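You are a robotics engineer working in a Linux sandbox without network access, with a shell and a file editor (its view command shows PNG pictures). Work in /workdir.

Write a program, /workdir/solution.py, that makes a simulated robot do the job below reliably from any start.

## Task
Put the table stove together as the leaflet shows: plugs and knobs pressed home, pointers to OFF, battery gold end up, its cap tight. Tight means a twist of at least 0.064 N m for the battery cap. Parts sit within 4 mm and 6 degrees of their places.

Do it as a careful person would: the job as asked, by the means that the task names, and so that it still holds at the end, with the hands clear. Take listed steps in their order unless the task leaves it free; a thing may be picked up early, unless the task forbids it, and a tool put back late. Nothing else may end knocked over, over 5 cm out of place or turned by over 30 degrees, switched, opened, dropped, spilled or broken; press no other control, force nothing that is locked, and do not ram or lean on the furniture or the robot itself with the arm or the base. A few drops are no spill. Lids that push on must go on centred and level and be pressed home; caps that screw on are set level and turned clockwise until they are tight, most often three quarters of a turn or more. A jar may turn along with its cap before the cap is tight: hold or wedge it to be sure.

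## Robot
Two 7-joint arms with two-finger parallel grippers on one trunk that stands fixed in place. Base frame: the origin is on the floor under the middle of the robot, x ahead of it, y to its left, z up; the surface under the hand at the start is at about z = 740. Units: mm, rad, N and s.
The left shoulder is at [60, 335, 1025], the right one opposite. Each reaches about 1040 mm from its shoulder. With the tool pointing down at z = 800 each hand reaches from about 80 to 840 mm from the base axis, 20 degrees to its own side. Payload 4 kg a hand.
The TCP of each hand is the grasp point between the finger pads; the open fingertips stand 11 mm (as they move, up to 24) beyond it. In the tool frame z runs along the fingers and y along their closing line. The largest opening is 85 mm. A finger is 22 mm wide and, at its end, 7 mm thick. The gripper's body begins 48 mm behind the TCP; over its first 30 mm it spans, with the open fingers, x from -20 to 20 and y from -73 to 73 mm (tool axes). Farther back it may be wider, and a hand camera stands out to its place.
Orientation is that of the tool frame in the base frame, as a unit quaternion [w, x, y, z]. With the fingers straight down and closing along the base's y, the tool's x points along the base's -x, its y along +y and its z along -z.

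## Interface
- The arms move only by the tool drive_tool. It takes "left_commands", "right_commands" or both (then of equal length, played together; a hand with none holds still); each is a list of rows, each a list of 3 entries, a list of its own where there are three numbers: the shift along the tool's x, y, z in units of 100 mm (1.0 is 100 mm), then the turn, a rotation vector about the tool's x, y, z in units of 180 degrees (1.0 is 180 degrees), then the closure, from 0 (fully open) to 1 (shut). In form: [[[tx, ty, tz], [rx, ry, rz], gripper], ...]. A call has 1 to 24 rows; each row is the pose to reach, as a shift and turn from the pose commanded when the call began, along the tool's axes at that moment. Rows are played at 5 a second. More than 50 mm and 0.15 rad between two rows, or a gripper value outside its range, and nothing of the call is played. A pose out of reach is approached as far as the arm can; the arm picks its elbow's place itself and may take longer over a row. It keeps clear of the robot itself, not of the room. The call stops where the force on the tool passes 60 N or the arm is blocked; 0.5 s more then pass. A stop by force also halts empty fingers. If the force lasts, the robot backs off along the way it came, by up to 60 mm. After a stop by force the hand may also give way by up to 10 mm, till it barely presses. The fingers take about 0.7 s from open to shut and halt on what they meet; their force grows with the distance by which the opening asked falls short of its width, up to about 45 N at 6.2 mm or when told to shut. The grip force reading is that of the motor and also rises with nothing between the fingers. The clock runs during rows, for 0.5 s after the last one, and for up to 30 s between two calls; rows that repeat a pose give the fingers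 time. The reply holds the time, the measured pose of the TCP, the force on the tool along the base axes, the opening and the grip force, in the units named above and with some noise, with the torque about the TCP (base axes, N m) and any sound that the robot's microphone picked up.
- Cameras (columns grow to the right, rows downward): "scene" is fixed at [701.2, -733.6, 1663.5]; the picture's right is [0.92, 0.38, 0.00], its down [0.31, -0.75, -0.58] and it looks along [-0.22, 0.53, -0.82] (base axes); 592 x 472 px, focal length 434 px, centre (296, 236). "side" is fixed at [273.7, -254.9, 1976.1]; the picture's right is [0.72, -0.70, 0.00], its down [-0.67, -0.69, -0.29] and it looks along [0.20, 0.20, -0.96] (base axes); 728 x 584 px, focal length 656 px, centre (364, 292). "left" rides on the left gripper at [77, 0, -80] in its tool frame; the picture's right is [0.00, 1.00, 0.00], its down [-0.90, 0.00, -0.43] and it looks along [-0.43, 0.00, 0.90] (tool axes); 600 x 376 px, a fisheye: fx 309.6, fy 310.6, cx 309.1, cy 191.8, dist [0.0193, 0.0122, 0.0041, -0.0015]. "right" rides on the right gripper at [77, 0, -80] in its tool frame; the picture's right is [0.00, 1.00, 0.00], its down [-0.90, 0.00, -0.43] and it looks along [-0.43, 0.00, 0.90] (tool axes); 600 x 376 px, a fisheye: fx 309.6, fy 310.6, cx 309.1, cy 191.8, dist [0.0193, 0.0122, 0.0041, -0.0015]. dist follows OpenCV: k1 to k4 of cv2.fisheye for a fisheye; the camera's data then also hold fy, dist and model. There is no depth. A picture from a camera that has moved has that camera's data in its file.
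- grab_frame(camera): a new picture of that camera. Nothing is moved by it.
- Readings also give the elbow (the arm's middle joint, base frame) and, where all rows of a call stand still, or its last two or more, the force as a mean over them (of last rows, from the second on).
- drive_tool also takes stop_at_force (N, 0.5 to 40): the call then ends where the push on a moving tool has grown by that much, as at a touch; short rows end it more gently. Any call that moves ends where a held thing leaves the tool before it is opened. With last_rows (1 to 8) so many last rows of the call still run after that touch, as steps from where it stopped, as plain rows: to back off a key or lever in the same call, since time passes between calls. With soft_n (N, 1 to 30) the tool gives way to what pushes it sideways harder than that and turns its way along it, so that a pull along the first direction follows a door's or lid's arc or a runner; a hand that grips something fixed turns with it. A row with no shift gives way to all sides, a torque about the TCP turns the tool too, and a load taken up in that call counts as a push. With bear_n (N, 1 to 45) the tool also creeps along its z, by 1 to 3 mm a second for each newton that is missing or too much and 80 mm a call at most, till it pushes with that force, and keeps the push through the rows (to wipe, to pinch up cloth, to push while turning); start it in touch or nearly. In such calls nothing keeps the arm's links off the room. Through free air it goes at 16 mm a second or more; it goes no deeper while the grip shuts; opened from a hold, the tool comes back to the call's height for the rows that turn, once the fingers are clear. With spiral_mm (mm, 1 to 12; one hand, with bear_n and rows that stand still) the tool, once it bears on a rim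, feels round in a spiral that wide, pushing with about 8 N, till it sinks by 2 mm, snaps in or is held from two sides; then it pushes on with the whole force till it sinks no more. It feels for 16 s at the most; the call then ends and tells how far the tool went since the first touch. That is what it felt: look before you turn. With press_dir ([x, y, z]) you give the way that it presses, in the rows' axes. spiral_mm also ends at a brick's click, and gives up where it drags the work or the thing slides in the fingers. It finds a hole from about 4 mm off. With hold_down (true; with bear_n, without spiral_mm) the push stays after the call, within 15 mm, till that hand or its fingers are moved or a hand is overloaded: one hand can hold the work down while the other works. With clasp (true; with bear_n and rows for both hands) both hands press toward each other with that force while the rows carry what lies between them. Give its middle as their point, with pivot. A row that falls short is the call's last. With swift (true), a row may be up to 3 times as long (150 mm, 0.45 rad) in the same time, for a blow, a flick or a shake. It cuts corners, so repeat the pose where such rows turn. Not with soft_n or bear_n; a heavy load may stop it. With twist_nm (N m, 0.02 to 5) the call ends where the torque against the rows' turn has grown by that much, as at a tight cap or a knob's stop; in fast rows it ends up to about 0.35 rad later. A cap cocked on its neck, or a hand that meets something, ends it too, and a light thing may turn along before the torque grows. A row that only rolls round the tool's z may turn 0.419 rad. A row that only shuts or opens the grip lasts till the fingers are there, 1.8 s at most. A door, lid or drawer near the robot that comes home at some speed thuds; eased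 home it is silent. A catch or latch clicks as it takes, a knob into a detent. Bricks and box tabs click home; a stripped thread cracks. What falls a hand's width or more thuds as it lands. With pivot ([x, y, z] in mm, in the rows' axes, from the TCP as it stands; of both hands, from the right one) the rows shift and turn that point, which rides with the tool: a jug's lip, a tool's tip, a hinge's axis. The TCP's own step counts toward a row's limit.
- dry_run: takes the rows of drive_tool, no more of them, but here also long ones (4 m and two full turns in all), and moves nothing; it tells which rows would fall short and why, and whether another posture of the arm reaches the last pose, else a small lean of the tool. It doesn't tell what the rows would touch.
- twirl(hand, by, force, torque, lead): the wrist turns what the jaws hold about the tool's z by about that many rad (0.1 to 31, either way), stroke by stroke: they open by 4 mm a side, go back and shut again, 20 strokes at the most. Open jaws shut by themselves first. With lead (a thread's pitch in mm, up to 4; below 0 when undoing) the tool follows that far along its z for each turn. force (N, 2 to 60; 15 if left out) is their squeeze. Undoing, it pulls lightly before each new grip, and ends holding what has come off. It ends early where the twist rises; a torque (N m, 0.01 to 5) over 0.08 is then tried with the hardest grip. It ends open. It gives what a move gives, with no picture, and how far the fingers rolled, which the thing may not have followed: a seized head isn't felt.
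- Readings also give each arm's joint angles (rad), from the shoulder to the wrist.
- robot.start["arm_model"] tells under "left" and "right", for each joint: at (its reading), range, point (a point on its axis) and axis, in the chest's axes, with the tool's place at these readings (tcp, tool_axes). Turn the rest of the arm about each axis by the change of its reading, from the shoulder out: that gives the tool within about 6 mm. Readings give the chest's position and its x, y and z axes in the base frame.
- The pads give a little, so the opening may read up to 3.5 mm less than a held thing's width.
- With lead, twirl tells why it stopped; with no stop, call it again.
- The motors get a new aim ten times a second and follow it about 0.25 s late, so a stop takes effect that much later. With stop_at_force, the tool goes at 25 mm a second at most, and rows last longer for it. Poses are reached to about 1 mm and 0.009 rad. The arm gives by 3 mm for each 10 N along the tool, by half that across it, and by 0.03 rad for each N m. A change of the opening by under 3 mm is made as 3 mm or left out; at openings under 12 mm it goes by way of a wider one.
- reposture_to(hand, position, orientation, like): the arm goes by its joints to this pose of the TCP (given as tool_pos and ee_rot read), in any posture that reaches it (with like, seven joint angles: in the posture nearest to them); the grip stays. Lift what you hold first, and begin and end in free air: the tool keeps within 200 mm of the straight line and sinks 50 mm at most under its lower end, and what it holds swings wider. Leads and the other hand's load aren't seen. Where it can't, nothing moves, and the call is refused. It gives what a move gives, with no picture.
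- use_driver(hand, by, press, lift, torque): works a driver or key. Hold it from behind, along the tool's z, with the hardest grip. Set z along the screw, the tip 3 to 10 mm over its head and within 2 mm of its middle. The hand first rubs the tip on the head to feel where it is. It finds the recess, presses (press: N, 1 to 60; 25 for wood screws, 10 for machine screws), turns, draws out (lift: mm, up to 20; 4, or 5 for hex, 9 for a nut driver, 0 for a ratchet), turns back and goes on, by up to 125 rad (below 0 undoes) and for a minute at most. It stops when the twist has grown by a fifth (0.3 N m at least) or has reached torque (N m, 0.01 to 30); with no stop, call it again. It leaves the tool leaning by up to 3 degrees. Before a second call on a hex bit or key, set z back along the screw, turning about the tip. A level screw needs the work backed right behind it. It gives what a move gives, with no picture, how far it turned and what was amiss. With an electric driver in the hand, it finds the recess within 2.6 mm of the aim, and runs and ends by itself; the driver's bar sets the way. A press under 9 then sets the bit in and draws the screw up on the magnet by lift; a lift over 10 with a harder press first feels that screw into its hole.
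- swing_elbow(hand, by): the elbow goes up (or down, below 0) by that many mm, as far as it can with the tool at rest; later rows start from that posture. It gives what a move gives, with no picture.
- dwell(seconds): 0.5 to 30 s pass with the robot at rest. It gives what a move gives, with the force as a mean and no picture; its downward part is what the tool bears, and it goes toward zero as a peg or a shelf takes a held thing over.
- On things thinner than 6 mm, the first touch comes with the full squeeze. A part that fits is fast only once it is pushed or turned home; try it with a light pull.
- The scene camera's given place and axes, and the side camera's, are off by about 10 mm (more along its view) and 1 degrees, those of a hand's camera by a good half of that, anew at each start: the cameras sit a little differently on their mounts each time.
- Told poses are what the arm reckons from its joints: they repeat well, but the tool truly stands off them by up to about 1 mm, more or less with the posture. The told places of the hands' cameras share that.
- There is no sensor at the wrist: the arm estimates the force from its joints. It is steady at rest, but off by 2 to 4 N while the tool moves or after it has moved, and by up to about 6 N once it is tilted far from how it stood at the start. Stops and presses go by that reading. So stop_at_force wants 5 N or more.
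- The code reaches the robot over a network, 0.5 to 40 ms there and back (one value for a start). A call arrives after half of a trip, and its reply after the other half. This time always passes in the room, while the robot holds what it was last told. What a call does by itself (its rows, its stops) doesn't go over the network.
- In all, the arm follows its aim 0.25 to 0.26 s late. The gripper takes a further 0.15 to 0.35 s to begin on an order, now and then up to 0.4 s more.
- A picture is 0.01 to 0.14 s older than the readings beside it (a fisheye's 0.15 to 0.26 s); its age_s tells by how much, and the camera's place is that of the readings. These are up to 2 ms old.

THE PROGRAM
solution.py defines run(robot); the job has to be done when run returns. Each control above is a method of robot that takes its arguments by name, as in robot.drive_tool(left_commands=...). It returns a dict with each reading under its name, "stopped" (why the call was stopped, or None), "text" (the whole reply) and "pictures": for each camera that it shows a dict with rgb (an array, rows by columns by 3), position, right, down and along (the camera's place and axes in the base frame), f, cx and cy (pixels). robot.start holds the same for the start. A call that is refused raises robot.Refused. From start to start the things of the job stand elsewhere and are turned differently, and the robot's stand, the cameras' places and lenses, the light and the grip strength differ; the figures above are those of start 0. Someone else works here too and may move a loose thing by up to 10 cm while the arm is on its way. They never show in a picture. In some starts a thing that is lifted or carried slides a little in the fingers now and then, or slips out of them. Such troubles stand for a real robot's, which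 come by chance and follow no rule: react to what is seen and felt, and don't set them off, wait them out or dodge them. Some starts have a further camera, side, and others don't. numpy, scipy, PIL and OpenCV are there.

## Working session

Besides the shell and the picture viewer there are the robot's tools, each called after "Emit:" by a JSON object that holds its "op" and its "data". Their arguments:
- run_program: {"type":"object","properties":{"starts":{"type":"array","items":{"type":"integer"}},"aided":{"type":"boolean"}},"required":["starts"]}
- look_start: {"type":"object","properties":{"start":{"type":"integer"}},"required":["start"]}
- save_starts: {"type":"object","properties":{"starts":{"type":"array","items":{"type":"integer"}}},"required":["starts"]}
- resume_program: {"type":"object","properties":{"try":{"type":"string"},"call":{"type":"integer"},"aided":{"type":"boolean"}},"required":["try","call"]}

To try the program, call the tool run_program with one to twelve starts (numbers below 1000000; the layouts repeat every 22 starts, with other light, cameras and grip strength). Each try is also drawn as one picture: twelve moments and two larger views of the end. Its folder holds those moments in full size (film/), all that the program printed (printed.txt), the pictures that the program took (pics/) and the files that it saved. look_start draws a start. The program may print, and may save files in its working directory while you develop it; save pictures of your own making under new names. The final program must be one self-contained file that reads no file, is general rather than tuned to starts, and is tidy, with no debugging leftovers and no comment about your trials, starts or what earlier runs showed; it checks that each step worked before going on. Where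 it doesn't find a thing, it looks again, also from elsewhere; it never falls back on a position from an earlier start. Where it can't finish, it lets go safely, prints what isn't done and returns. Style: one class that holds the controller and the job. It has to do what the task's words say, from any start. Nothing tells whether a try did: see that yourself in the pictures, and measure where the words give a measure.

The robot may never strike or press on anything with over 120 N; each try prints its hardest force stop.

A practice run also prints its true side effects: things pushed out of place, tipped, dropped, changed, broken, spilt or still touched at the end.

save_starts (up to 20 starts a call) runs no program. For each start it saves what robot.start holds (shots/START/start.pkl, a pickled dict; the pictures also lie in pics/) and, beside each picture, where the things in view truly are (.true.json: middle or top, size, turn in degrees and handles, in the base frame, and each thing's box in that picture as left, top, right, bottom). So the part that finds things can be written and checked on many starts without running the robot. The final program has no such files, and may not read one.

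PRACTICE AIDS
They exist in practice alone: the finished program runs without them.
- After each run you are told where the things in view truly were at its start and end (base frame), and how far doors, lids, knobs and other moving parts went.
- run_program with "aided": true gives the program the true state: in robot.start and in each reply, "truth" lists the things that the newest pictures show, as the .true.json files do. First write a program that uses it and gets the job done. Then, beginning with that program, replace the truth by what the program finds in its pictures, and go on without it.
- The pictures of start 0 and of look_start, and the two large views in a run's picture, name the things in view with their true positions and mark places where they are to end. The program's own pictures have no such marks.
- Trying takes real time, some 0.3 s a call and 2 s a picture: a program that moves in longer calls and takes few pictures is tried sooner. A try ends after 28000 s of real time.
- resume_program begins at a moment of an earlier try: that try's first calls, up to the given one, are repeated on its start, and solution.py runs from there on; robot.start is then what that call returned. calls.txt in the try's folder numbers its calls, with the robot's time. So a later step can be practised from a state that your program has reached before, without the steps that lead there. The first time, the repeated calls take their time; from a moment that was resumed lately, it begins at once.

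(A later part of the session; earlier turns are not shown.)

Emit:
{"op": "run_program", "data": {"starts": [52,53,54,55,56,57,58,59,60,45,46,51]}}

```text
start 52: the program ran to its end; ended at 1438 s after 660 calls; force stops 0; side effects: none; picture: runs/025_start52/film.png
truly, at the start (base frame, mm): table stove middle [540.0, 88.0, 789.0], turned -90.0 degrees; burner throat middle [834.0, 418.0, 754.0], turned -136.0 degrees; drip tray middle [374.0, 545.0, 746.0], turned -3.0 degrees; big burner head middle [751.0, 281.0, 751.0], turned 169.0 degrees; big burner cap middle [705.0, 431.0, 746.0], turned -20.0 degrees; round pan rest middle [560.0, 484.0, 772.0], turned -88.0 degrees; chrome knob ring middle [365.0, 219.0, 743.0], turned -2.0 degrees; burner throat middle [815.0, 66.0, 754.0], turned 17.0 degrees; drip tray middle [402.0, -351.0, 746.0], turned -174.0 degrees; small burner head middle [541.0, -221.0, 751.0], turned -8.0 degrees; small burner cap middle [769.0, -109.0, 746.0], turned -113.0 degrees; round pan rest middle [836.0, -272.0, 772.0], turned 168.0 degrees; chrome knob ring middle [355.0, -78.0, 743.0], turned -118.0 degrees; simmer cap middle [773.0, 189.0, 749.0], turned -55.0 degrees; ignition battery middle [299.0, 136.0, 765.0], turned -41.0 degrees; spark plug middle [367.0, 146.0, 770.0], turned -86.0 degrees
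truly, at the end (base frame, mm): table stove middle [540.0, 88.0, 789.0], turned -90.0 degrees; burner throat middle [571.0, -20.0, 816.0], turned -108.0 degrees; drip tray middle [570.0, 221.0, 808.0], turned -47.0 degrees; big burner head middle [571.0, 220.0, 831.0], turned 154.0 degrees; big burner cap middle [571.0, 220.0, 843.0], turned -110.0 degrees; round pan rest middle [571.0, 220.0, 834.0], turned 180.0 degrees; chrome knob ring middle [442.0, 145.0, 805.0], turned -43.0 degrees; burner throat middle [570.0, 220.0, 816.0], turned 62.0 degrees; drip tray middle [572.0, -20.0, 808.0], turned 173.0 degrees; small burner head middle [571.0, -20.0, 831.0], turned 7.0 degrees; small burner cap middle [571.0, -21.0, 843.0], turned -98.0 degrees; round pan rest middle [571.0, -20.0, 834.0], turned 90.0 degrees; chrome knob ring middle [443.0, 55.0, 805.0], turned 122.0 degrees; simmer cap middle [570.0, 220.0, 850.0], turned -55.0 degrees; ignition battery middle [446.0, -80.0, 809.0], turned -90.0 degrees; spark plug middle [612.0, -20.0, 809.0], turned -143.0 degrees
Mishap: the left hand was stopped: stopped in row 4 (left hand): the held thing left the tool; the commanded pose is now the measured one.
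Mishap: the left hand was stopped: stopped in row 5 (left hand): the held thing left the tool; the commanded pose is now the measured one.
Mishap: the right hand was stopped: stopped in row 4 (right hand): the held thing left the tool; the commanded pose is now the measured one.
The stove is put together.

start 53: the program ran to its end; ended at 927 s after 470 calls; force stops 0; side effects: none; picture: runs/025_start53/film.png
truly, at the start (base frame, mm): table stove middle [490.0, 38.0, 789.0], turned -90.0 degrees; burner throat middle [670.0, 81.0, 754.0], turned 102.0 degrees; drip tray middle [335.0, 484.0, 746.0], turned -91.0 degrees; big burner head middle [714.0, 185.0, 751.0], turned 135.0 degrees; big burner cap middle [763.0, 372.0, 746.0], turned 172.0 degrees; round pan rest middle [540.0, 492.0, 772.0], turned 76.0 degrees; chrome knob ring middle [282.0, 328.0, 743.0], turned -22.0 degrees; burner throat middle [756.0, 13.0, 754.0], turned -176.0 degrees; drip tray middle [347.0, -339.0, 746.0], turned -97.0 degrees; small burner head middle [675.0, -6.0, 751.0], turned 69.0 degrees; small burner cap middle [689.0, -128.0, 746.0], turned -18.0 degrees; round pan rest middle [559.0, -358.0, 772.0], turned -71.0 degrees; chrome knob ring middle [295.0, -56.0, 743.0], turned -73.0 degrees; simmer cap middle [633.0, 328.0, 749.0], turned -143.0 degrees; ignition battery middle [306.0, -210.0, 765.0], turned 67.0 degrees; spark plug middle [260.0, 133.0, 770.0], turned -83.0 degrees
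truly, at the end (base frame, mm): table stove middle [490.0, 38.0, 789.0], turned -90.0 degrees; burner throat middle [520.0, 170.0, 816.0], turned 58.0 degrees; drip tray middle [520.0, 172.0, 808.0], turned -135.0 degrees; big burner head middle [519.0, 170.0, 831.0], turned 143.0 degrees; big burner cap middle [519.0, 170.0, 843.0], turned 163.0 degrees; round pan rest middle [520.0, 171.0, 834.0], turned 0.0 degrees; chrome knob ring middle [392.0, 96.0, 805.0], turned -52.0 degrees; burner throat middle [520.0, -69.0, 816.0], turned 169.0 degrees; drip tray middle [520.0, -70.0, 808.0], turned -85.0 degrees; small burner head middle [520.0, -69.0, 831.0], turned 38.0 degrees; small burner cap middle [521.0, -69.0, 843.0], turned -3.0 degrees; round pan rest middle [521.0, -70.0, 834.0], turned 0.0 degrees; chrome knob ring middle [392.0, 5.0, 805.0], turned -73.0 degrees; simmer cap middle [518.0, 171.0, 850.0], turned 172.0 degrees; ignition battery middle [395.0, -130.0, 809.0], turned 64.0 degrees; stove knob middle [392.0, 95.0, 823.0], turned -90.0 degrees
Mishap: the left hand was stopped: stopped in row 5 (left hand): the held thing left the tool; the commanded pose is now the measured one.
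The stove is put together.

start 54: the program ran to its end; ended at 819 s after 433 calls; force stops 0; side effects: none; picture: runs/025_start54/film.png
truly, at the start (base frame, mm): table stove middle [475.0, -25.0, 789.0], turned -89.0 degrees; burner throat middle [673.0, 23.0, 754.0], turned -64.0 degrees; drip tray middle [324.0, 347.0, 746.0], turned 97.0 degrees; big burner head middle [761.0, 22.0, 751.0], turned 79.0 degrees; big burner cap middle [739.0, 203.0, 746.0], turned -152.0 degrees; round pan rest middle [693.0, 406.0, 772.0], turned -35.0 degrees; chrome knob ring middle [282.0, 137.0, 743.0], turned -22.0 degrees; burner throat middle [646.0, 143.0, 754.0], turned -13.0 degrees; drip tray middle [307.0, -490.0, 746.0], turned -8.0 degrees; small burner head middle [667.0, -238.0, 751.0], turned 170.0 degrees; small burner cap middle [663.0, -413.0, 746.0], turned 83.0 degrees; round pan rest middle [534.0, -570.0, 772.0], turned 19.0 degrees; chrome knob ring middle [294.0, -209.0, 743.0], turned -101.0 degrees; simmer cap middle [675.0, -139.0, 749.0], turned -26.0 degrees; ignition battery middle [379.0, -381.0, 765.0], turned 9.0 degrees; spark plug middle [278.0, -22.0, 770.0], turned -81.0 degrees
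truly, at the end (base frame, mm): table stove middle [475.0, -25.0, 789.0], turned -89.0 degrees; burner throat middle [507.0, -132.0, 816.0], turned -94.0 degrees; drip tray middle [505.0, 108.0, 808.0], turned 100.0 degrees; big burner head middle [504.0, 108.0, 831.0], turned 94.0 degrees; big burner cap middle [504.0, 108.0, 843.0], turned -167.0 degrees; round pan rest middle [505.0, 108.0, 834.0], turned -89.0 degrees; chrome knob ring middle [376.0, 31.0, 805.0], turned -7.0 degrees; burner throat middle [504.0, 108.0, 816.0], turned -43.0 degrees; drip tray middle [505.0, -132.0, 808.0], turned 14.0 degrees; small burner head middle [508.0, -132.0, 831.0], turned -175.0 degrees; small burner cap middle [508.0, -132.0, 843.0], turned 127.0 degrees; round pan rest middle [505.0, -135.0, 834.0], turned 89.0 degrees; chrome knob ring middle [378.0, -59.0, 805.0], turned -27.0 degrees; simmer cap middle [504.0, 107.0, 850.0], turned 5.0 degrees; ignition battery middle [383.0, -194.0, 809.0], turned 50.0 degrees; spark plug middle [549.0, -132.0, 809.0], turned -143.0 degrees
The stove is put together.

start 55: the program ran to its end; ended at 802 s after 423 calls; force stops 0; side effects: none; picture: runs/025_start55/film.png
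truly, at the start (base frame, mm): table stove middle [490.0, -62.0, 789.0], turned -90.0 degrees; burner throat middle [618.0, 242.0, 754.0], turned 170.0 degrees; drip tray middle [422.0, 352.0, 746.0], turned 44.0 degrees; big burner head middle [749.0, 70.0, 751.0], turned -95.0 degrees; big burner cap middle [751.0, 202.0, 746.0], turned -29.0 degrees; round pan rest middle [669.0, 406.0, 772.0], turned -37.0 degrees; chrome knob ring middle [280.0, 75.0, 743.0], turned -104.0 degrees; burner throat middle [720.0, -72.0, 754.0], turned -146.0 degrees; drip tray middle [364.0, -475.0, 746.0], turned 100.0 degrees; small burner head middle [718.0, -175.0, 751.0], turned -26.0 degrees; small burner cap middle [712.0, -368.0, 746.0], turned 71.0 degrees; round pan rest middle [558.0, -420.0, 772.0], turned -90.0 degrees; chrome knob ring middle [293.0, -152.0, 743.0], turned -20.0 degrees; simmer cap middle [789.0, -198.0, 749.0], turned -19.0 degrees; ignition battery middle [334.0, 135.0, 765.0], turned 153.0 degrees; spark plug middle [311.0, -4.0, 770.0], turned -93.0 degrees
truly, at the end (base frame, mm): table stove middle [490.0, -62.0, 789.0], turned -90.0 degrees; burner throat middle [521.0, 70.0, 816.0], turned -161.0 degrees; drip tray middle [520.0, 71.0, 808.0], turned -4.0 degrees; big burner head middle [521.0, 70.0, 831.0], turned -110.0 degrees; big burner cap middle [522.0, 70.0, 843.0], turned -43.0 degrees; round pan rest middle [522.0, 70.0, 834.0], turned -90.0 degrees; chrome knob ring middle [392.0, -5.0, 805.0], turned -120.0 degrees; burner throat middle [520.0, -169.0, 816.0], turned -146.0 degrees; drip tray middle [519.0, -170.0, 808.0], turned 146.0 degrees; small burner head middle [520.0, -169.0, 831.0], turned -26.0 degrees; small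 burner cap middle [520.0, -169.0, 843.0], turned 86.0 degrees; round pan rest middle [521.0, -168.0, 834.0], turned 0.0 degrees; chrome knob ring middle [391.0, -95.0, 805.0], turned -35.0 degrees; simmer cap middle [522.0, 70.0, 850.0], turned 9.0 degrees; ignition battery middle [395.0, -229.0, 809.0], turned 175.0 degrees; spark plug middle [563.0, -170.0, 809.0], turned -139.0 degrees
The stove is put together.

start 56: the program ran to its end; ended at 819 s after 425 calls; force stops 0; side effects: none; picture: runs/025_start56/film.png
truly, at the start (base frame, mm): table stove middle [490.0, 37.0, 789.0], turned -90.0 degrees; burner throat middle [537.0, 337.0, 754.0], turned -101.0 degrees; drip tray middle [366.0, 430.0, 746.0], turned -94.0 degrees; big burner head middle [698.0, 186.0, 751.0], turned -91.0 degrees; big burner cap middle [758.0, 398.0, 746.0], turned -134.0 degrees; round pan rest middle [563.0, 524.0, 772.0], turned -78.0 degrees; chrome knob ring middle [309.0, 199.0, 743.0], turned -72.0 degrees; burner throat middle [767.0, -218.0, 754.0], turned -164.0 degrees; drip tray middle [368.0, -422.0, 746.0], turned -33.0 degrees; small burner head middle [670.0, -101.0, 751.0], turned -75.0 degrees; small burner cap middle [669.0, -211.0, 746.0], turned -11.0 degrees; round pan rest middle [710.0, -378.0, 772.0], turned 28.0 degrees; chrome knob ring middle [310.0, -89.0, 743.0], turned 176.0 degrees; simmer cap middle [655.0, 258.0, 749.0], turned -121.0 degrees; ignition battery middle [255.0, -60.0, 765.0], turned 62.0 degrees; spark plug middle [276.0, 82.0, 770.0], turned -88.0 degrees
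truly, at the end (base frame, mm): table stove middle [490.0, 38.0, 789.0], turned -90.0 degrees; burner throat middle [519.0, 170.0, 816.0], turned -177.0 degrees; drip tray middle [519.0, 169.0, 808.0], turned -124.0 degrees; big burner head middle [518.0, 170.0, 831.0], turned -90.0 degrees; big burner cap middle [518.0, 171.0, 843.0], turned -149.0 degrees; round pan rest middle [519.0, 171.0, 834.0], turned 180.0 degrees; chrome knob ring middle [392.0, 95.0, 805.0], turned -42.0 degrees; burner throat middle [520.0, -70.0, 816.0], turned -149.0 degrees; drip tray middle [520.0, -71.0, 808.0], turned 12.0 degrees; small burner head middle [520.0, -69.0, 831.0], turned -60.0 degrees; small burner cap middle [520.0, -70.0, 843.0], turned 4.0 degrees; round pan rest middle [521.0, -69.0, 834.0], turned 90.0 degrees; chrome knob ring middle [392.0, 6.0, 805.0], turned -154.0 degrees; simmer cap middle [518.0, 171.0, 850.0], turned -136.0 degrees; ignition battery middle [395.0, -129.0, 809.0], turned 64.0 degrees; spark plug middle [562.0, -70.0, 809.0], turned -144.0 degrees
The stove is put together.

start 57: the program ran to its end; ended at 839 s after 434 calls; force stops 0; side effects: none; picture: runs/025_start57/film.png
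truly, at the start (base frame, mm): table stove middle [490.0, 37.0, 789.0], turned -90.0 degrees; burner throat middle [700.0, 107.0, 754.0], turned -99.0 degrees; drip tray middle [301.0, 440.0, 746.0], turned -169.0 degrees; big burner head middle [687.0, 271.0, 751.0], turned 179.0 degrees; big burner cap middle [788.0, 381.0, 746.0], turned 136.0 degrees; round pan rest middle [526.0, 393.0, 772.0], turned -83.0 degrees; chrome knob ring middle [316.0, 194.0, 743.0], turned -19.0 degrees; burner throat middle [678.0, 33.0, 754.0], turned -87.0 degrees; drip tray middle [449.0, -397.0, 746.0], turned 164.0 degrees; small burner head middle [687.0, -75.0, 751.0], turned -118.0 degrees; small burner cap middle [711.0, -235.0, 746.0], turned -97.0 degrees; round pan rest middle [711.0, -397.0, 772.0], turned -105.0 degrees; chrome knob ring middle [305.0, -121.0, 743.0], turned -47.0 degrees; simmer cap middle [800.0, 272.0, 749.0], turned -15.0 degrees; ignition battery middle [264.0, 192.0, 765.0], turned 92.0 degrees; spark plug middle [309.0, 123.0, 770.0], turned -95.0 degrees
truly, at the end (base frame, mm): table stove middle [490.0, 38.0, 789.0], turned -90.0 degrees; burner throat middle [520.0, 170.0, 816.0], turned -99.0 degrees; drip tray middle [519.0, 169.0, 808.0], turned 117.0 degrees; big burner head middle [520.0, 170.0, 831.0], turned 165.0 degrees; big burner cap middle [521.0, 170.0, 843.0], turned 121.0 degrees; round pan rest middle [521.0, 169.0, 834.0], turned 180.0 degrees; chrome knob ring middle [392.0, 95.0, 805.0], turned -65.0 degrees; burner throat middle [520.0, -70.0, 816.0], turned -102.0 degrees; drip tray middle [520.0, -71.0, 808.0], turned -169.0 degrees; small burner head middle [520.0, -71.0, 831.0], turned -103.0 degrees; small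 burner cap middle [521.0, -71.0, 843.0], turned -82.0 degrees; round pan rest middle [522.0, -70.0, 834.0], turned -90.0 degrees; chrome knob ring middle [391.0, 5.0, 805.0], turned -166.0 degrees; simmer cap middle [520.0, 169.0, 850.0], turned -31.0 degrees; ignition battery middle [395.0, -130.0, 809.0], turned -18.0 degrees; spark plug middle [562.0, -70.0, 809.0], turned -38.0 degrees
The stove is put together.

start 58: the program ran to its end; ended at 1190 s after 563 calls; force stops 0; side effects: none; picture: runs/025_start58/film.png
truly, at the start (base frame, mm): table stove middle [534.0, 26.0, 789.0], turned -88.0 degrees; burner throat middle [757.0, 194.0, 754.0], turned 113.0 degrees; drip tray middle [371.0, 425.0, 746.0], turned -157.0 degrees; big burner head middle [737.0, 86.0, 751.0], turned 76.0 degrees; big burner cap middle [665.0, 346.0, 746.0], turned 33.0 degrees; round pan rest middle [621.0, 563.0, 772.0], turned 44.0 degrees; chrome knob ring middle [344.0, 223.0, 743.0], turned 2.0 degrees; burner throat middle [727.0, -46.0, 754.0], turned -79.0 degrees; drip tray middle [434.0, -343.0, 746.0], turned -86.0 degrees; small burner head middle [755.0, -118.0, 751.0], turned -20.0 degrees; small burner cap middle [753.0, -205.0, 746.0], turned -97.0 degrees; round pan rest middle [649.0, -371.0, 772.0], turned -160.0 degrees; chrome knob ring middle [328.0, -123.0, 743.0], turned 61.0 degrees; simmer cap middle [819.0, -252.0, 749.0], turned -13.0 degrees; ignition battery middle [298.0, 176.0, 765.0], turned -108.0 degrees; spark plug middle [355.0, 79.0, 770.0], turned -92.0 degrees
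truly, at the end (base frame, mm): table stove middle [534.0, 26.0, 789.0], turned -88.0 degrees; burner throat middle [560.0, 159.0, 816.0], turned 113.0 degrees; drip tray middle [559.0, 159.0, 808.0], turned 170.0 degrees; big burner head middle [560.0, 159.0, 831.0], turned 76.0 degrees; big burner cap middle [560.0, 160.0, 843.0], turned -12.0 degrees; round pan rest middle [561.0, 159.0, 834.0], turned 2.0 degrees; chrome knob ring middle [434.0, 81.0, 805.0], turned -28.0 degrees; burner throat middle [568.0, -80.0, 816.0], turned -36.0 degrees; drip tray middle [568.0, -81.0, 808.0], turned -56.0 degrees; small burner head middle [568.0, -80.0, 831.0], turned -5.0 degrees; small burner cap middle [569.0, -80.0, 843.0], turned -82.0 degrees; round pan rest middle [568.0, -80.0, 834.0], turned 92.0 degrees; chrome knob ring middle [437.0, -10.0, 805.0], turned 61.0 degrees; simmer cap middle [560.0, 160.0, 850.0], turned 109.0 degrees; ignition battery middle [445.0, -144.0, 809.0], turned -129.0 degrees; spark plug middle [610.0, -79.0, 809.0], turned -141.0 degrees
Mishap: the right hand was stopped: stopped in row 4 (right hand): the held thing left the tool; the commanded pose is now the measured one.
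Mishap: the right hand was stopped: stopped in row 4 (right hand): the held thing left the tool; the commanded pose is now the measured one.
The stove is put together.

start 59: the program ran to its end; ended at 831 s after 428 calls; force stops 0; side effects: none; picture: runs/025_start59/film.png
truly, at the start (base frame, mm): table stove middle [540.0, -13.0, 789.0], turned -90.0 degrees; burner throat middle [759.0, 150.0, 754.0], turned -88.0 degrees; drip tray middle [415.0, 451.0, 746.0], turned -99.0 degrees; big burner head middle [791.0, 65.0, 751.0], turned -65.0 degrees; big burner cap middle [818.0, 328.0, 746.0], turned -41.0 degrees; round pan rest middle [627.0, 379.0, 772.0], turned -98.0 degrees; chrome knob ring middle [329.0, 115.0, 743.0], turned -97.0 degrees; burner throat middle [814.0, -82.0, 754.0], turned 17.0 degrees; drip tray middle [389.0, -408.0, 746.0], turned -96.0 degrees; small burner head middle [733.0, -167.0, 751.0], turned -88.0 degrees; small burner cap middle [773.0, -259.0, 746.0], turned -94.0 degrees; round pan rest middle [631.0, -388.0, 772.0], turned 178.0 degrees; chrome knob ring middle [345.0, -125.0, 743.0], turned -120.0 degrees; simmer cap middle [800.0, -27.0, 749.0], turned 87.0 degrees; ignition battery middle [382.0, 210.0, 765.0], turned -156.0 degrees; spark plug middle [357.0, 45.0, 770.0], turned -97.0 degrees
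truly, at the end (base frame, mm): table stove middle [540.0, -12.0, 789.0], turned -90.0 degrees; burner throat middle [570.0, 120.0, 816.0], turned -88.0 degrees; drip tray middle [569.0, 120.0, 808.0], turned -146.0 degrees; big burner head middle [570.0, 120.0, 831.0], turned -80.0 degrees; big burner cap middle [570.0, 120.0, 843.0], turned -55.0 degrees; round pan rest middle [570.0, 120.0, 834.0], turned 180.0 degrees; chrome knob ring middle [442.0, 46.0, 805.0], turned -112.0 degrees; burner throat middle [570.0, -120.0, 816.0], turned -13.0 degrees; drip tray middle [570.0, -122.0, 808.0], turned -65.0 degrees; small burner head middle [570.0, -120.0, 831.0], turned -87.0 degrees; small burner cap middle [570.0, -120.0, 843.0], turned -80.0 degrees; round pan rest middle [570.0, -121.0, 834.0], turned -90.0 degrees; chrome knob ring middle [442.0, -45.0, 805.0], turned -120.0 degrees; simmer cap middle [570.0, 119.0, 850.0], turned 116.0 degrees; ignition battery middle [445.0, -180.0, 809.0], turned 135.0 degrees; spark plug middle [612.0, -120.0, 809.0], turned -141.0 degrees
The stove is put together.

start 60: the program ran to its end; ended at 838 s after 436 calls; force stops 0; side effects: none; picture: runs/025_start60/film.png
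truly, at the start (base frame, mm): table stove middle [502.0, -26.0, 789.0], turned -89.0 degrees; burner throat middle [716.0, 51.0, 754.0], turned -144.0 degrees; drip tray middle [425.0, 374.0, 746.0], turned 178.0 degrees; big burner head middle [727.0, 146.0, 751.0], turned -84.0 degrees; big burner cap middle [700.0, 261.0, 746.0], turned -90.0 degrees; round pan rest middle [646.0, 425.0, 772.0], turned 112.0 degrees; chrome knob ring middle [309.0, 127.0, 743.0], turned -117.0 degrees; burner throat middle [752.0, -368.0, 754.0], turned -2.0 degrees; drip tray middle [336.0, -413.0, 746.0], turned -93.0 degrees; small burner head middle [699.0, -26.0, 751.0], turned 162.0 degrees; small burner cap middle [695.0, -287.0, 746.0], turned -35.0 degrees; round pan rest middle [547.0, -384.0, 772.0], turned 89.0 degrees; chrome knob ring middle [308.0, -116.0, 743.0], turned -108.0 degrees; simmer cap middle [818.0, 242.0, 749.0], turned -45.0 degrees; ignition battery middle [320.0, 25.0, 765.0], turned -103.0 degrees; spark plug middle [268.0, 57.0, 770.0], turned -90.0 degrees
truly, at the end (base frame, mm): table stove middle [502.0, -26.0, 789.0], turned -89.0 degrees; burner throat middle [530.0, 107.0, 816.0], turned -130.0 degrees; drip tray middle [529.0, 107.0, 808.0], turned 146.0 degrees; big burner head middle [530.0, 107.0, 831.0], turned -68.0 degrees; big burner cap middle [530.0, 107.0, 843.0], turned -119.0 degrees; round pan rest middle [530.0, 107.0, 834.0], turned 91.0 degrees; chrome knob ring middle [403.0, 28.0, 805.0], turned -101.0 degrees; burner throat middle [535.0, -133.0, 816.0], turned 28.0 degrees; drip tray middle [533.0, -132.0, 808.0], turned -34.0 degrees; small burner head middle [535.0, -133.0, 831.0], turned 161.0 degrees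; small burner cap middle [535.0, -133.0, 843.0], turned -5.0 degrees; round pan rest middle [535.0, -133.0, 834.0], turned -179.0 degrees; chrome knob ring middle [405.0, -61.0, 805.0], turned -108.0 degrees; simmer cap middle [530.0, 108.0, 850.0], turned -75.0 degrees; ignition battery middle [411.0, -196.0, 809.0], turned -151.0 degrees; spark plug middle [577.0, -132.0, 809.0], turned -156.0 degrees
The stove is put together.

start 45: the program ran to its end; ended at 945 s after 470 calls; force stops 0; side effects: none; picture: runs/025_start45/film.png
truly, at the start (base frame, mm): table stove middle [545.0, 18.0, 789.0], turned -90.0 degrees; burner throat middle [777.0, 310.0, 754.0], turned -175.0 degrees; drip tray middle [376.0, 559.0, 746.0], turned 169.0 degrees; big burner head middle [746.0, 185.0, 751.0], turned 88.0 degrees; big burner cap middle [773.0, 14.0, 746.0], turned 126.0 degrees; round pan rest middle [671.0, 470.0, 772.0], turned 101.0 degrees; chrome knob ring middle [495.0, 400.0, 743.0], turned -131.0 degrees; burner throat middle [788.0, -91.0, 754.0], turned -88.0 degrees; drip tray middle [470.0, -363.0, 746.0], turned -11.0 degrees; small burner head middle [810.0, -170.0, 751.0], turned -94.0 degrees; small burner cap middle [735.0, -224.0, 746.0], turned 10.0 degrees; round pan rest middle [740.0, -431.0, 772.0], turned 31.0 degrees; chrome knob ring middle [366.0, -118.0, 743.0], turned 119.0 degrees; simmer cap middle [743.0, 92.0, 749.0], turned -94.0 degrees; ignition battery middle [388.0, 202.0, 765.0], turned -87.0 degrees; spark plug middle [330.0, 148.0, 770.0], turned -92.0 degrees
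truly, at the end (base frame, mm): table stove middle [545.0, 18.0, 789.0], turned -90.0 degrees; burner throat middle [576.0, 150.0, 816.0], turned 170.0 degrees; drip tray middle [576.0, 151.0, 808.0], turned 107.0 degrees; big burner head middle [576.0, 150.0, 831.0], turned 87.0 degrees; big burner cap middle [576.0, 150.0, 843.0], turned 141.0 degrees; round pan rest middle [576.0, 150.0, 834.0], turned 0.0 degrees; chrome knob ring middle [447.0, 77.0, 805.0], turned -176.0 degrees; burner throat middle [575.0, -90.0, 816.0], turned -73.0 degrees; drip tray middle [575.0, -91.0, 808.0], turned 19.0 degrees; small burner head middle [575.0, -89.0, 831.0], turned -79.0 degrees; small burner cap middle [575.0, -89.0, 843.0], turned 24.0 degrees; round pan rest middle [576.0, -90.0, 834.0], turned 89.0 degrees; chrome knob ring middle [447.0, -14.0, 805.0], turned -1.0 degrees; simmer cap middle [575.0, 150.0, 850.0], turned -95.0 degrees; ignition battery middle [449.0, -148.0, 809.0], turned -127.0 degrees; spark plug middle [617.0, -90.0, 809.0], turned -155.0 degrees
Mishap: the right hand was stopped: stopped in row 5 (right hand): the held thing left the tool; the commanded pose is now the measured one.
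The stove is put together.

start 46: the program ran to its end; ended at 1039 s after 515 calls; force stops 0; side effects: none; picture: runs/025_start46/film.png
truly, at the start (base frame, mm): table stove middle [540.0, 87.0, 789.0], turned -90.0 degrees; burner throat middle [833.0, -163.0, 754.0], turned 154.0 degrees; drip tray middle [375.0, 527.0, 746.0], turned -97.0 degrees; big burner head middle [734.0, 282.0, 751.0], turned -92.0 degrees; big burner cap middle [817.0, 390.0, 746.0], turned 93.0 degrees; round pan rest middle [597.0, 479.0, 772.0], turned 73.0 degrees; chrome knob ring middle [370.0, 241.0, 743.0], turned -88.0 degrees; burner throat middle [765.0, -182.0, 754.0], turned 102.0 degrees; drip tray middle [392.0, -326.0, 746.0], turned 113.0 degrees; small burner head middle [794.0, -46.0, 751.0], turned -127.0 degrees; small burner cap middle [774.0, -265.0, 746.0], turned 123.0 degrees; round pan rest middle [595.0, -306.0, 772.0], turned -91.0 degrees; chrome knob ring middle [316.0, -16.0, 743.0], turned -101.0 degrees; simmer cap middle [734.0, 114.0, 749.0], turned 18.0 degrees; ignition battery middle [350.0, -187.0, 765.0], turned 25.0 degrees; spark plug middle [338.0, 134.0, 770.0], turned -83.0 degrees
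truly, at the end (base frame, mm): table stove middle [540.0, 87.0, 789.0], turned -90.0 degrees; burner throat middle [570.0, 221.0, 816.0], turned -147.0 degrees; drip tray middle [570.0, 221.0, 808.0], turned -141.0 degrees; big burner head middle [570.0, 221.0, 831.0], turned -107.0 degrees; big burner cap middle [570.0, 221.0, 843.0], turned 79.0 degrees; round pan rest middle [570.0, 221.0, 834.0], turned 0.0 degrees; chrome knob ring middle [442.0, 145.0, 805.0], turned -118.0 degrees; burner throat middle [570.0, -20.0, 816.0], turned 117.0 degrees; drip tray middle [570.0, -19.0, 808.0], turned 98.0 degrees; small burner head middle [570.0, -19.0, 831.0], turned -112.0 degrees; small burner cap middle [570.0, -19.0, 843.0], turned 153.0 degrees; round pan rest middle [570.0, -19.0, 834.0], turned -90.0 degrees; chrome knob ring middle [442.0, 55.0, 805.0], turned -101.0 degrees; simmer cap middle [570.0, 221.0, 850.0], turned 21.0 degrees; ignition battery middle [444.0, -80.0, 809.0], turned 19.0 degrees; stove knob middle [442.0, 145.0, 823.0], turned -90.0 degrees
Mishap: the right hand was stopped: stopped in row 11 (right hand): the held thing left the tool; the commanded pose is now the measured one.
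The stove is put together.

start 51: the program ran to its end; ended at 1117 s after 544 calls; force stops 0; side effects: none; picture: runs/025_start51/film.png
truly, at the start (base frame, mm): table stove middle [540.0, -12.0, 789.0], turned -90.0 degrees; burner throat middle [834.0, -21.0, 754.0], turned 24.0 degrees; drip tray middle [388.0, 436.0, 746.0], turned -178.0 degrees; big burner head middle [747.0, 128.0, 751.0], turned -89.0 degrees; big burner cap middle [740.0, 244.0, 746.0], turned -9.0 degrees; round pan rest middle [612.0, 424.0, 772.0], turned 14.0 degrees; chrome knob ring middle [357.0, 286.0, 743.0], turned -98.0 degrees; burner throat middle [737.0, -45.0, 754.0], turned 153.0 degrees; drip tray middle [386.0, -485.0, 746.0], turned -117.0 degrees; small burner head middle [728.0, -227.0, 751.0], turned -93.0 degrees; small burner cap middle [732.0, 33.0, 746.0], turned 79.0 degrees; round pan rest middle [777.0, -419.0, 772.0], turned -124.0 degrees; chrome knob ring middle [436.0, -321.0, 743.0], turned -117.0 degrees; simmer cap middle [804.0, -255.0, 749.0], turned 179.0 degrees; ignition battery middle [515.0, 288.0, 765.0], turned -148.0 degrees; spark plug middle [333.0, 65.0, 770.0], turned -66.0 degrees
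truly, at the end (base frame, mm): table stove middle [540.0, -12.0, 789.0], turned -90.0 degrees; burner throat middle [571.0, 121.0, 816.0], turned 54.0 degrees; drip tray middle [568.0, 121.0, 808.0], turned 138.0 degrees; big burner head middle [570.0, 121.0, 831.0], turned -90.0 degrees; big burner cap middle [570.0, 121.0, 843.0], turned -25.0 degrees; round pan rest middle [569.0, 120.0, 834.0], turned 0.0 degrees; chrome knob ring middle [441.0, 45.0, 805.0], turned -113.0 degrees; burner throat middle [570.0, -120.0, 816.0], turned -164.0 degrees; drip tray middle [569.0, -120.0, 808.0], turned -74.0 degrees; small burner head middle [570.0, -120.0, 831.0], turned -93.0 degrees; small burner cap middle [571.0, -120.0, 843.0], turned 49.0 degrees; round pan rest middle [569.0, -121.0, 834.0], turned -90.0 degrees; chrome knob ring middle [442.0, -45.0, 805.0], turned -87.0 degrees; simmer cap middle [569.0, 121.0, 850.0], turned -136.0 degrees; ignition battery middle [444.0, -180.0, 809.0], turned 169.0 degrees; spark plug middle [613.0, -120.0, 809.0], turned -140.0 degrees
Mishap: the right hand was stopped: stopped in row 9 (right hand): the held thing left the tool; the commanded pose is now the measured one.
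Mishap: the left hand was stopped: stopped in row 10 (left hand): the held thing left the tool; the commanded pose is now the measured one.
The stove is put together.
```

```bash
cd /workdir; ls runs/025_start54 | grep -v pkl; sed -i 's/fit (\\w+)-/fit ([a-z]+)\\w*-/' dev/sumlog.py; python dev/sumlog.py runs/025_* | cut -c1-250; python dev/sumlog.py -a runs/025_start54 | grep -E "rest|tray"; grep -hE "= (make_out|plan_rescue)" runs/025*/log.txt | sed -E 's/ +/ /g; s/\[\[.*\[([^]]*)\]\]/\1/' | cut -c1-110
```

```text
calls.txt
film
film.png
log.txt
pics
printed.txt
solution.py
== runs/025_start45
 488.1 = make_out {small cap [ 733.06 -213.17 740. ] 0. 0. 1. 0.93}
 571.9 = make_out {pan rest [ 569.11 -166.15 780.49] -0.49 0.01 0.87 0.63}
 581.7 = make_out {pan rest [584.08 -27.91 815. ]  0. 0. 1. 0.26}
 595.9 = make_out {pan rest [616.74 767.31 740. ]  0. 0. 1.  0.05}
 604.5 = make_out {pan rest [1043.77 569. 811.69] -0.28 0.81 0.51 0.19}
 619.4 = make_out {pan rest [1031.06 -448.13 800.42] -0.42 0.61 0.67 0.11}
 635.1 = make_out {pan rest [516.36 731. 740. ]  0. 0. 1.  0.05}
 635.1 = plan_rescue {-1.42 right [ 533.12 -172.46 861.16] [-0.75 -0.36 0.37] [-0.26 -0.24 0.94] {(0 0.00) 6 [
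 676.5 = make_out {pan rest [ 548.97 -329.69 740. ]  0. 0. 1.  0.76}
 197.7 = make_out {throat [641.29 -84.22 802. ] 0. 0. 1. 0.72}
 217.8 = make_out {throat [894.48 699.73 759. ] -1. 0. 0.  0.24}
 237.3 = make_out {throat [348.7 283.65 766. ] -1. -0. -0.  0.15}
 255.9 = make_out {throat [706.42 235.59 772. ] -1. 0. 0.  0.15}
 271.8 = make_out {throat [754.24 212.95 772. ] -1. -0. 0.  0.09}
 893.3 = make_out {knob [ 353.31 -143.55 740. ]  0. 0. 1.  0.98}
 181.1 = make_out {throat [836.09 406.53 759. ] -1. -0. 0.  0.65}
 198.9 = make_out {throat [698.83 438.78 772. ] -1. 0. -0.  0.08}
 222.1 = make_out {throat [ 908.08 -272.14 759. ] -1. 0. 0.  0.20}
 242.1 = make_out {throat [354.19 -53.54 766. ] -1. -0. 0.  0.11}
 264.5 = make_out {throat [746.83 114.34 764.49] -1. 0. 0.  0.08}
 284.5 = make_out {throat [354.18 219.91 775. ] -0. 0. -1.  0.27}
 284.5 = plan_rescue {1.65 left [829.73 393.63 771.35] [ 1.35 0. -0.26] [-0.25 0.06 0.97] {(-1.57 0) 38 [12.79
 357.9 = make_out {throat [ 517.21 -504.33 740. ] 0. 0. 1. 1.09}
 771.4 = make_out {big cap [738.45 386.35 753. ] -0. -0. -1.  1.08}
 771.4 = plan_rescue {1.59 left [738.45 386.35 753.07] [-0.01 0. -0. ] [0. 0. 1.] {(-3.14 0) 68 [0. 0. 2.67] 3
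 841.4 = make_out {big cap [ 550.08 -329.59 740. ] 0. 0. 1. 0.86}
1075.4 = make_out {pan rest [ 824.05 -277.36 740. ]  0. 0. 1.  0.83}
 169.6 = make_out {throat [675.11 87.08 740. ] 0. 0. 1. 1.26}
 537.5 = make_out {simmer cap [ 850. -209.17 758. ] -0. 0. -1.  1.35}
 537.5 = plan_rescue {4.88 right [ 843.4 -210.99 765.03] [ 0.27 0.52 -0. ] [ 0. -0. 1.] {(-2.62 0) 28 [6.85 0.
 610.1 = make_out {simmer cap [453.63 626.17 743.41] -0.68 0. 0.73 1.14}
 610.1 = plan_rescue {-2.10 left [461.66 630.37 767.34] [0.48 0.04 0. ] [ 0. -0. 1.] {(0.79 0) 28 [-9.68 0. 23
 659.6 = make_out {simmer cap [451.49 623.59 740. ] 0. 0. 1. 1.19}
 837.5 = make_out {pan rest [ 636.21 -365.06 740. ]  0. 0. 1.  0.79}Traceback (most recent call last):
  File "/workdir/dev/sumlog.py", line 11, in <module>
    if row: out(row)
            ~~~^^^^^
  File "/workdir/dev/sumlog.py", line 4, in out
    h=[abs(float(x)) for x in re.findall(r'he\((\S+?),',r)+re.findall(r'he\(\S+?,(\S+?)\)',r)]
           ~~~~~^^^
ValueError: could not convert string to float: '0.1,-0.2'
Traceback (most recent call last):
  File "/workdir/dev/sumlog.py", line 11, in <module>
    if row: out(row)
            ~~~^^^^^
  File "/workdir/dev/sumlog.py", line 4, in out
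    h=[abs(float(x)) for x in re.findall(r'he\((\S+?),',r)+re.findall(r'he\(\S+?,(\S+?)\)',r)]
           ~~~~~^^^
ValueError: could not convert string to float: '-0.1,0.3'
```

```bash
cd /workdir; sed -i 's/    h=\[abs.*/    h=[]/' dev/sumlog.py; python dev/sumlog.py runs/025_* | grep -E "==|SPIRAL|STOVE" | cut -c1-200; python dev/sumlog.py -a runs/025_* | grep -E "==|rest|tray" | sed -E 's/.*!!.* (ap\()/ ... \1/' | cut -c1-150
```

```text
== runs/025_start45
== runs/025_start46
== runs/025_start51
  52 throat      ap(-0.8,0.3).79 ap(0.9,0.1).88 R0.50 ai(-0.6,-0.3).85 he(0.6,0.5).74 he(0.0,-0.0).73 SPIRAL is(0.4,0.4).63
== runs/025_start52
== runs/025_start53
 504 simmer cap  ap(1.0,-1.2).90 ap(-0.5,-0.1).77 L0 ai(0.7,0.9).90 he(-0.1,-0.1).55 he(1.6,-0.4,2.8).92 SPIRAL ai(-1.7,-0.3).91 he(0.2,-0.1).86 he(0.8,-0.1,1.1).88 is(-2.3,0.2).95
== runs/025_start54
 556 knob        ap(-1.0,-0.4).80 ap(-0.1,0.4).85 L0 ai(0.8,-0.2).90 he(1.1,-0.0).81 he(-0.3,0.0,0.5).81 SPIRAL <snap> is(-0.0,0.2).75
== runs/025_start55
== runs/025_start56
== runs/025_start57
== runs/025_start58
  91 throat      ap(0.2,0.2).79 ap(-0.1,0.1).84 R0.20 ai(0.3,-0.6).70 he(0.2,0.0).70 he(0.1,0.2,0.3).72 SPIRAL is(0.7,-0.4).58
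== runs/025_start59
== runs/025_start60
 619 knob        ap(0.4,0.2).90 ap(0.0,-0.1).79 R0.10 ai(0.8,0.1).84 he(-0.1,-0.1).87 he(-1.0,-0.0,-3.0).88 SPIRAL <snap> is(-1.2,-0.7).68
== runs/025_start45
 223 drip tray   ap(-1.1,0.8).80 ap(0.1,-0.6).54 L0 ai(-0.3,0.3).86 he(-0.7,1.1).38 he(-1.1,0.4).40 is(-1.2,1.5).50
 253 drip tray   ap(-0.5,0.2).80 ap(0.0,0.1).53 R0 ai(0.2,0.4).69 he(2.6,-1.1).46 he(-0.2,0.0).48 is(-0.6,-1.6).56
 548 pan rest    ap(-1.3,0.6).78 ap(0.3,-0.3).65 L0 ai(-0.8,-0.3).90 he(-0.6,-0.2).53 he(0.2,0.4,-0.6).53 is(-0.5,-0.2).58
 579 pan rest    ap(-0.0,0.1).80 ap(0.2,-0.2).70 R0 ai(0.5,0.4).89 he(0.6,-0.0).55 he(0.1,0.0,0.2).56 is(1.0,0.5).60
== runs/025_start46
 216 drip tray   ap(-0.6,-0.5).77 ap(-0.0,-0.8).60 L0 ai(-0.8,1.0).78 he(1.3,1.5).40 he(-0.0,0.3).42 is(-0.3,-0.1).50
 246 drip tray   ap(1.1,-1.2).79 ap(-0.4,-1.0).62 L0 ai(0.0,-0.8).80 he(1.2,1.2).56 he(0.1,0.0).56 is(0.2,1.0).40
 431 pan rest    ap(-0.6,0.5).87 ap(0.5,-0.9).73 L0 ai(0.7,1.4).85 he(-0.1,0.8).51 he(0.1,-0.5,1.1).57 is(0.7,2.2).71
 ... ap(0.3,-0.7).58 R0 ai(0.6,0.4).81 he(0.1,-0.1).54 he(-0.1,0.2,-0.6).54 is(-0.1,1.8).53
== runs/025_start51
 404 drip tray   ap(-1.2,0.9).84 ap(0.0,-0.2).46 L0 ai(-0.4,0.3).70 he(-2.1,-1.7).42 he(0.9,1.4).55 is(-2.0,0.2).67
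 433 drip tray   ap(-0.1,-0.4).84 ap(-0.2,-0.3).59 R0 ai(-1.2,-0.8).44 he(-2.8,0.5).47 he(0.0,-0.8).42 is(-0.4,-0.6).63
 617 pan rest    ap(-0.7,0.5).81 ap(0.0,-0.2).68 L0 ai(0.1,1.1).79 he(1.9,-0.8).23 he(-0.4,0.8,-4.2).32 is(0.3,-0.0).58
 651 pan rest    ap(0.2,0.0).67 ap(-0.0,0.2).59 R0.10 ai(0.3,0.1).77 he(-0.0,-0.4).47 he(-0.2,-0.2,-1.6).54 is(-0.2,0.1).55
== runs/025_start52
 534 drip tray   ap(-0.9,0.0).80 ap(0.4,-0.1).60 L0 ai(-0.3,-0.0).73 he(2.4,2.0).35 he(-0.2,0.9).41 is(-0.0,0.5).52
 565 drip tray   ap(0.3,0.2).85 ap(-0.3,-0.3).63 L0 ai(0.7,-0.3).76 he(4.2,1.2).49 he(-0.8,-0.4).53 is(1.4,0.7).41
 929 pan rest    ap(-0.7,0.7).83 ap(0.2,-0.2).70 L0 ai(-0.4,1.5).80 he(0.1,0.1).55 he(0.0,0.0,0.0).55 is(1.1,0.8).62
 ... ap(0.1,0.0).65 R0.10 ai(0.9,-0.3).91 he(0.3,0.3).51 he(-0.2,0.2,-0.7).52 is(0.6,-0.3).63
== runs/025_start53
 326 drip tray   ap(0.1,-2.3).81 ap(0.8,-1.0).55 L0 ai(-1.2,-0.1).82 he(1.1,0.3).39 he(-0.9,0.9).44 is(-0.3,1.8).46
 356 drip tray   ap(0.4,-0.2).81 ap(0.6,0.2).55 R0 ai(1.0,1.0).85 he(4.6,-0.6).44 he(-0.0,-0.0).44 is(-0.2,-1.4).57
 558 pan rest    ap(-0.1,-0.3).86 ap(0.3,-0.6).73 L0 ai(-1.0,0.1).85 he(0.5,1.3).42 he(-0.0,-0.4,1.5).49 is(0.3,1.1).65
 588 pan rest    ap(0.1,-0.1).78 ap(0.2,-0.3).64 R0 ai(0.2,0.1).82 he(-1.3,-2.0).26 he(-1.1,-1.7,-1.6).31 is(-0.2,-0.3).53
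== runs/025_start54
 210 drip tray   ap(-1.0,0.3).84 ap(-0.6,-0.1).60 L0 ai(0.2,0.9).66 he(3.4,2.5).39 he(0.1,-0.1).38 is(0.9,0.4).43
 245 drip tray   ap(0.5,0.4).81 ap(-0.3,0.7).55 R0 ai(0.3,-1.0).73 he(1.9,-1.6).42 he(-0.7,0.3).46 is(-0.0,-0.5).55
 419 pan rest    ap(-0.4,0.9).78 ap(-0.8,-1.5).01 SEARCH ap(-0.4,-0.5).80 ap(-0.5,-0.6).62 L0 ai(0.2,0.8).79 he(-0.4,0.1).50 he(-0.1,0.1,-0.4).53 is(0
 468 pan rest    ap(0.4,-0.5).82 ap(-0.1,-0.1).70 R0 ai(0.4,0.4).93 he(0.5,-0.4).54 he(0.0,0.0,0.1).53 is(1.4,-0.3).65
== runs/025_start55
 212 drip tray   ap(-0.8,0.4).85 ap(-0.1,-0.6).56 L0 ai(0.4,0.1).85 he(-2.0,2.1).42 he(0.0,0.1).41 is(-0.8,1.4).46
 248 drip tray   ap(0.2,-0.7).78 ap(-0.1,0.6).51 R0 ai(0.0,0.1).56 he(-0.1,-2.4).43 he(0.0,-0.1).43 is(-1.3,-1.0).60
 435 pan rest    ap(-0.8,0.4).76 ap(0.1,-0.4).62 L0 ai(2.1,-0.7).89 he(0.3,-0.1).54 he(-0.2,0.0,-0.4).54 is(2.2,-0.3).56
 471 pan rest    ap(0.3,-0.2).77 ap(0.1,-0.2).63 R0 ai(0.7,0.6).92 he(0.5,0.7).47 he(0.9,-0.6,1.1).49 is(1.1,1.1).59
== runs/025_start56
 220 drip tray   ap(-0.9,0.3).84 ap(0.1,-0.1).59 L0 ai(-1.2,0.7).79 he(1.8,3.4).43 he(-0.1,0.6).47 is(-0.3,-1.2).44
 263 drip tray   ap(-0.0,-0.5).88 ap(-0.7,-0.1).63 R0 ai(0.6,-0.6).54 he(-2.0,2.7).50 he(-0.3,0.2).53 is(-0.7,-0.6).60
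 453 pan rest    ap(-0.5,0.6).80 ap(-0.2,0.2).69 L0 ai(-1.7,0.8).80 he(0.1,0.6).57 he(-0.0,-0.0,0.1).58 is(-0.5,0.6).73
 484 pan rest    ap(-0.0,0.3).77 ap(0.0,-0.1).63 R0 ai(-0.0,0.2).84 he(0.5,0.7).46 he(0.8,-0.3,1.3).51 is(1.0,1.0).56
== runs/025_start57
 204 drip tray   ap(-0.8,1.0).77 ap(0.1,-0.2).57 L0 ai(-0.1,-0.9).72 he(-2.3,-1.3).45 he(0.4,1.2).48 is(-0.8,0.6).72
 234 drip tray   ap(-0.1,-0.5).86 ap(0.3,-0.3).53 R0 ai(0.6,-0.2).58 he(-3.5,0.5).48 he(0.3,-1.1).48 is(-0.4,-0.7).64
 423 pan rest    ap(-0.8,0.5).79 ap(0.7,0.2).67 L0 ai(0.7,0.8).79 he(0.4,-0.5).56 he(-0.1,-0.3,0.8).59 is(1.4,-0.2).63
 454 pan rest    ap(0.5,-0.3).79 ap(-0.0,-0.1).64 R0 ai(1.2,-0.4).87 he(0.3,0.3).59 he(-0.1,-0.1,-0.4).60 is(2.1,0.9).59
== runs/025_start58
 237 drip tray   ap(-1.2,0.5).81 ap(0.4,0.1).51 L0 ai(0.2,0.1).72 he(-2.4,3.8).44 he(-0.2,0.4).45 is(-1.3,-1.0).47
 267 drip tray   ap(0.0,0.7).80 ap(0.3,0.5).52 R0 ai(0.8,-1.1).63 he(2.2,-2.3).36 he(-0.2,0.1).36 is(-0.6,-1.2).59
 691 pan rest    ap(-1.3,0.5).76 ap(0.1,0.5).59 L0 ai(-1.0,1.4).76 he(0.7,0.3).46 he(-0.5,-0.3,-0.8).51 is(0.6,0.6).56
 ... ap(-0.0,0.4).65 R0 ai(0.9,-0.0).91 he(0.1,0.3).54 he(-0.0,0.0,-0.1).54 is(0.7,-0.2).65
== runs/025_start59
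 222 drip tray   ap(-0.5,0.7).76 ap(0.6,-0.5).54 L0 ai(-1.4,-1.1).83 he(-0.7,2.9).45 he(-0.2,0.3).48 is(-0.3,1.4).44
 252 drip tray   ap(0.2,-0.2).82 ap(0.3,0.2).54 R0 ai(2.1,0.1).72 he(0.2,-0.9).48 he(0.1,0.0).48 is(-0.2,-0.5).55
 439 pan rest    ap(-0.4,0.6).81 ap(-0.1,-0.2).66 L0 ai(-0.2,0.6).82 he(0.2,0.7).57 he(-0.1,-0.1,-0.2).57 is(-0.2,0.8).65
 476 pan rest    ap(0.9,-0.1).79 ap(0.4,-0.2).64 R0 ai(-0.1,0.3).79 he(-0.3,-0.2).52 he(0.3,-0.3,0.6).51 is(0.4,-0.8).57
== runs/025_start60
 221 drip tray   ap(-0.6,-0.6).85 ap(-0.1,-0.5).55 L0 ai(0.1,0.6).88 he(-2.8,1.8).42 he(-0.0,-0.1).42 is(-0.7,0.1).46
 250 drip tray   ap(0.7,-0.7).87 ap(-0.2,-0.2).61 R0 ai(-0.3,-0.6).56 he(-2.8,1.2).42 he(0.9,-1.3).49 is(-1.1,-0.0).54
 442 pan rest    ap(-0.7,0.1).79 ap(-0.2,-0.2).72 L0 ai(0.7,1.5).73 he(0.1,0.1).59 he(-0.0,0.2,-0.4).60 is(1.1,0.8).60
 472 pan rest    ap(7.0,2.4).06 SEARCH ap(-0.3,0.1).78 ap(-0.7,-0.2).65 R0 ai(0.1,0.0).82 he(-0.4,-0.0).50 he(-0.0,-0.0,-0.0).51 is(0.3,-0.0).60
```

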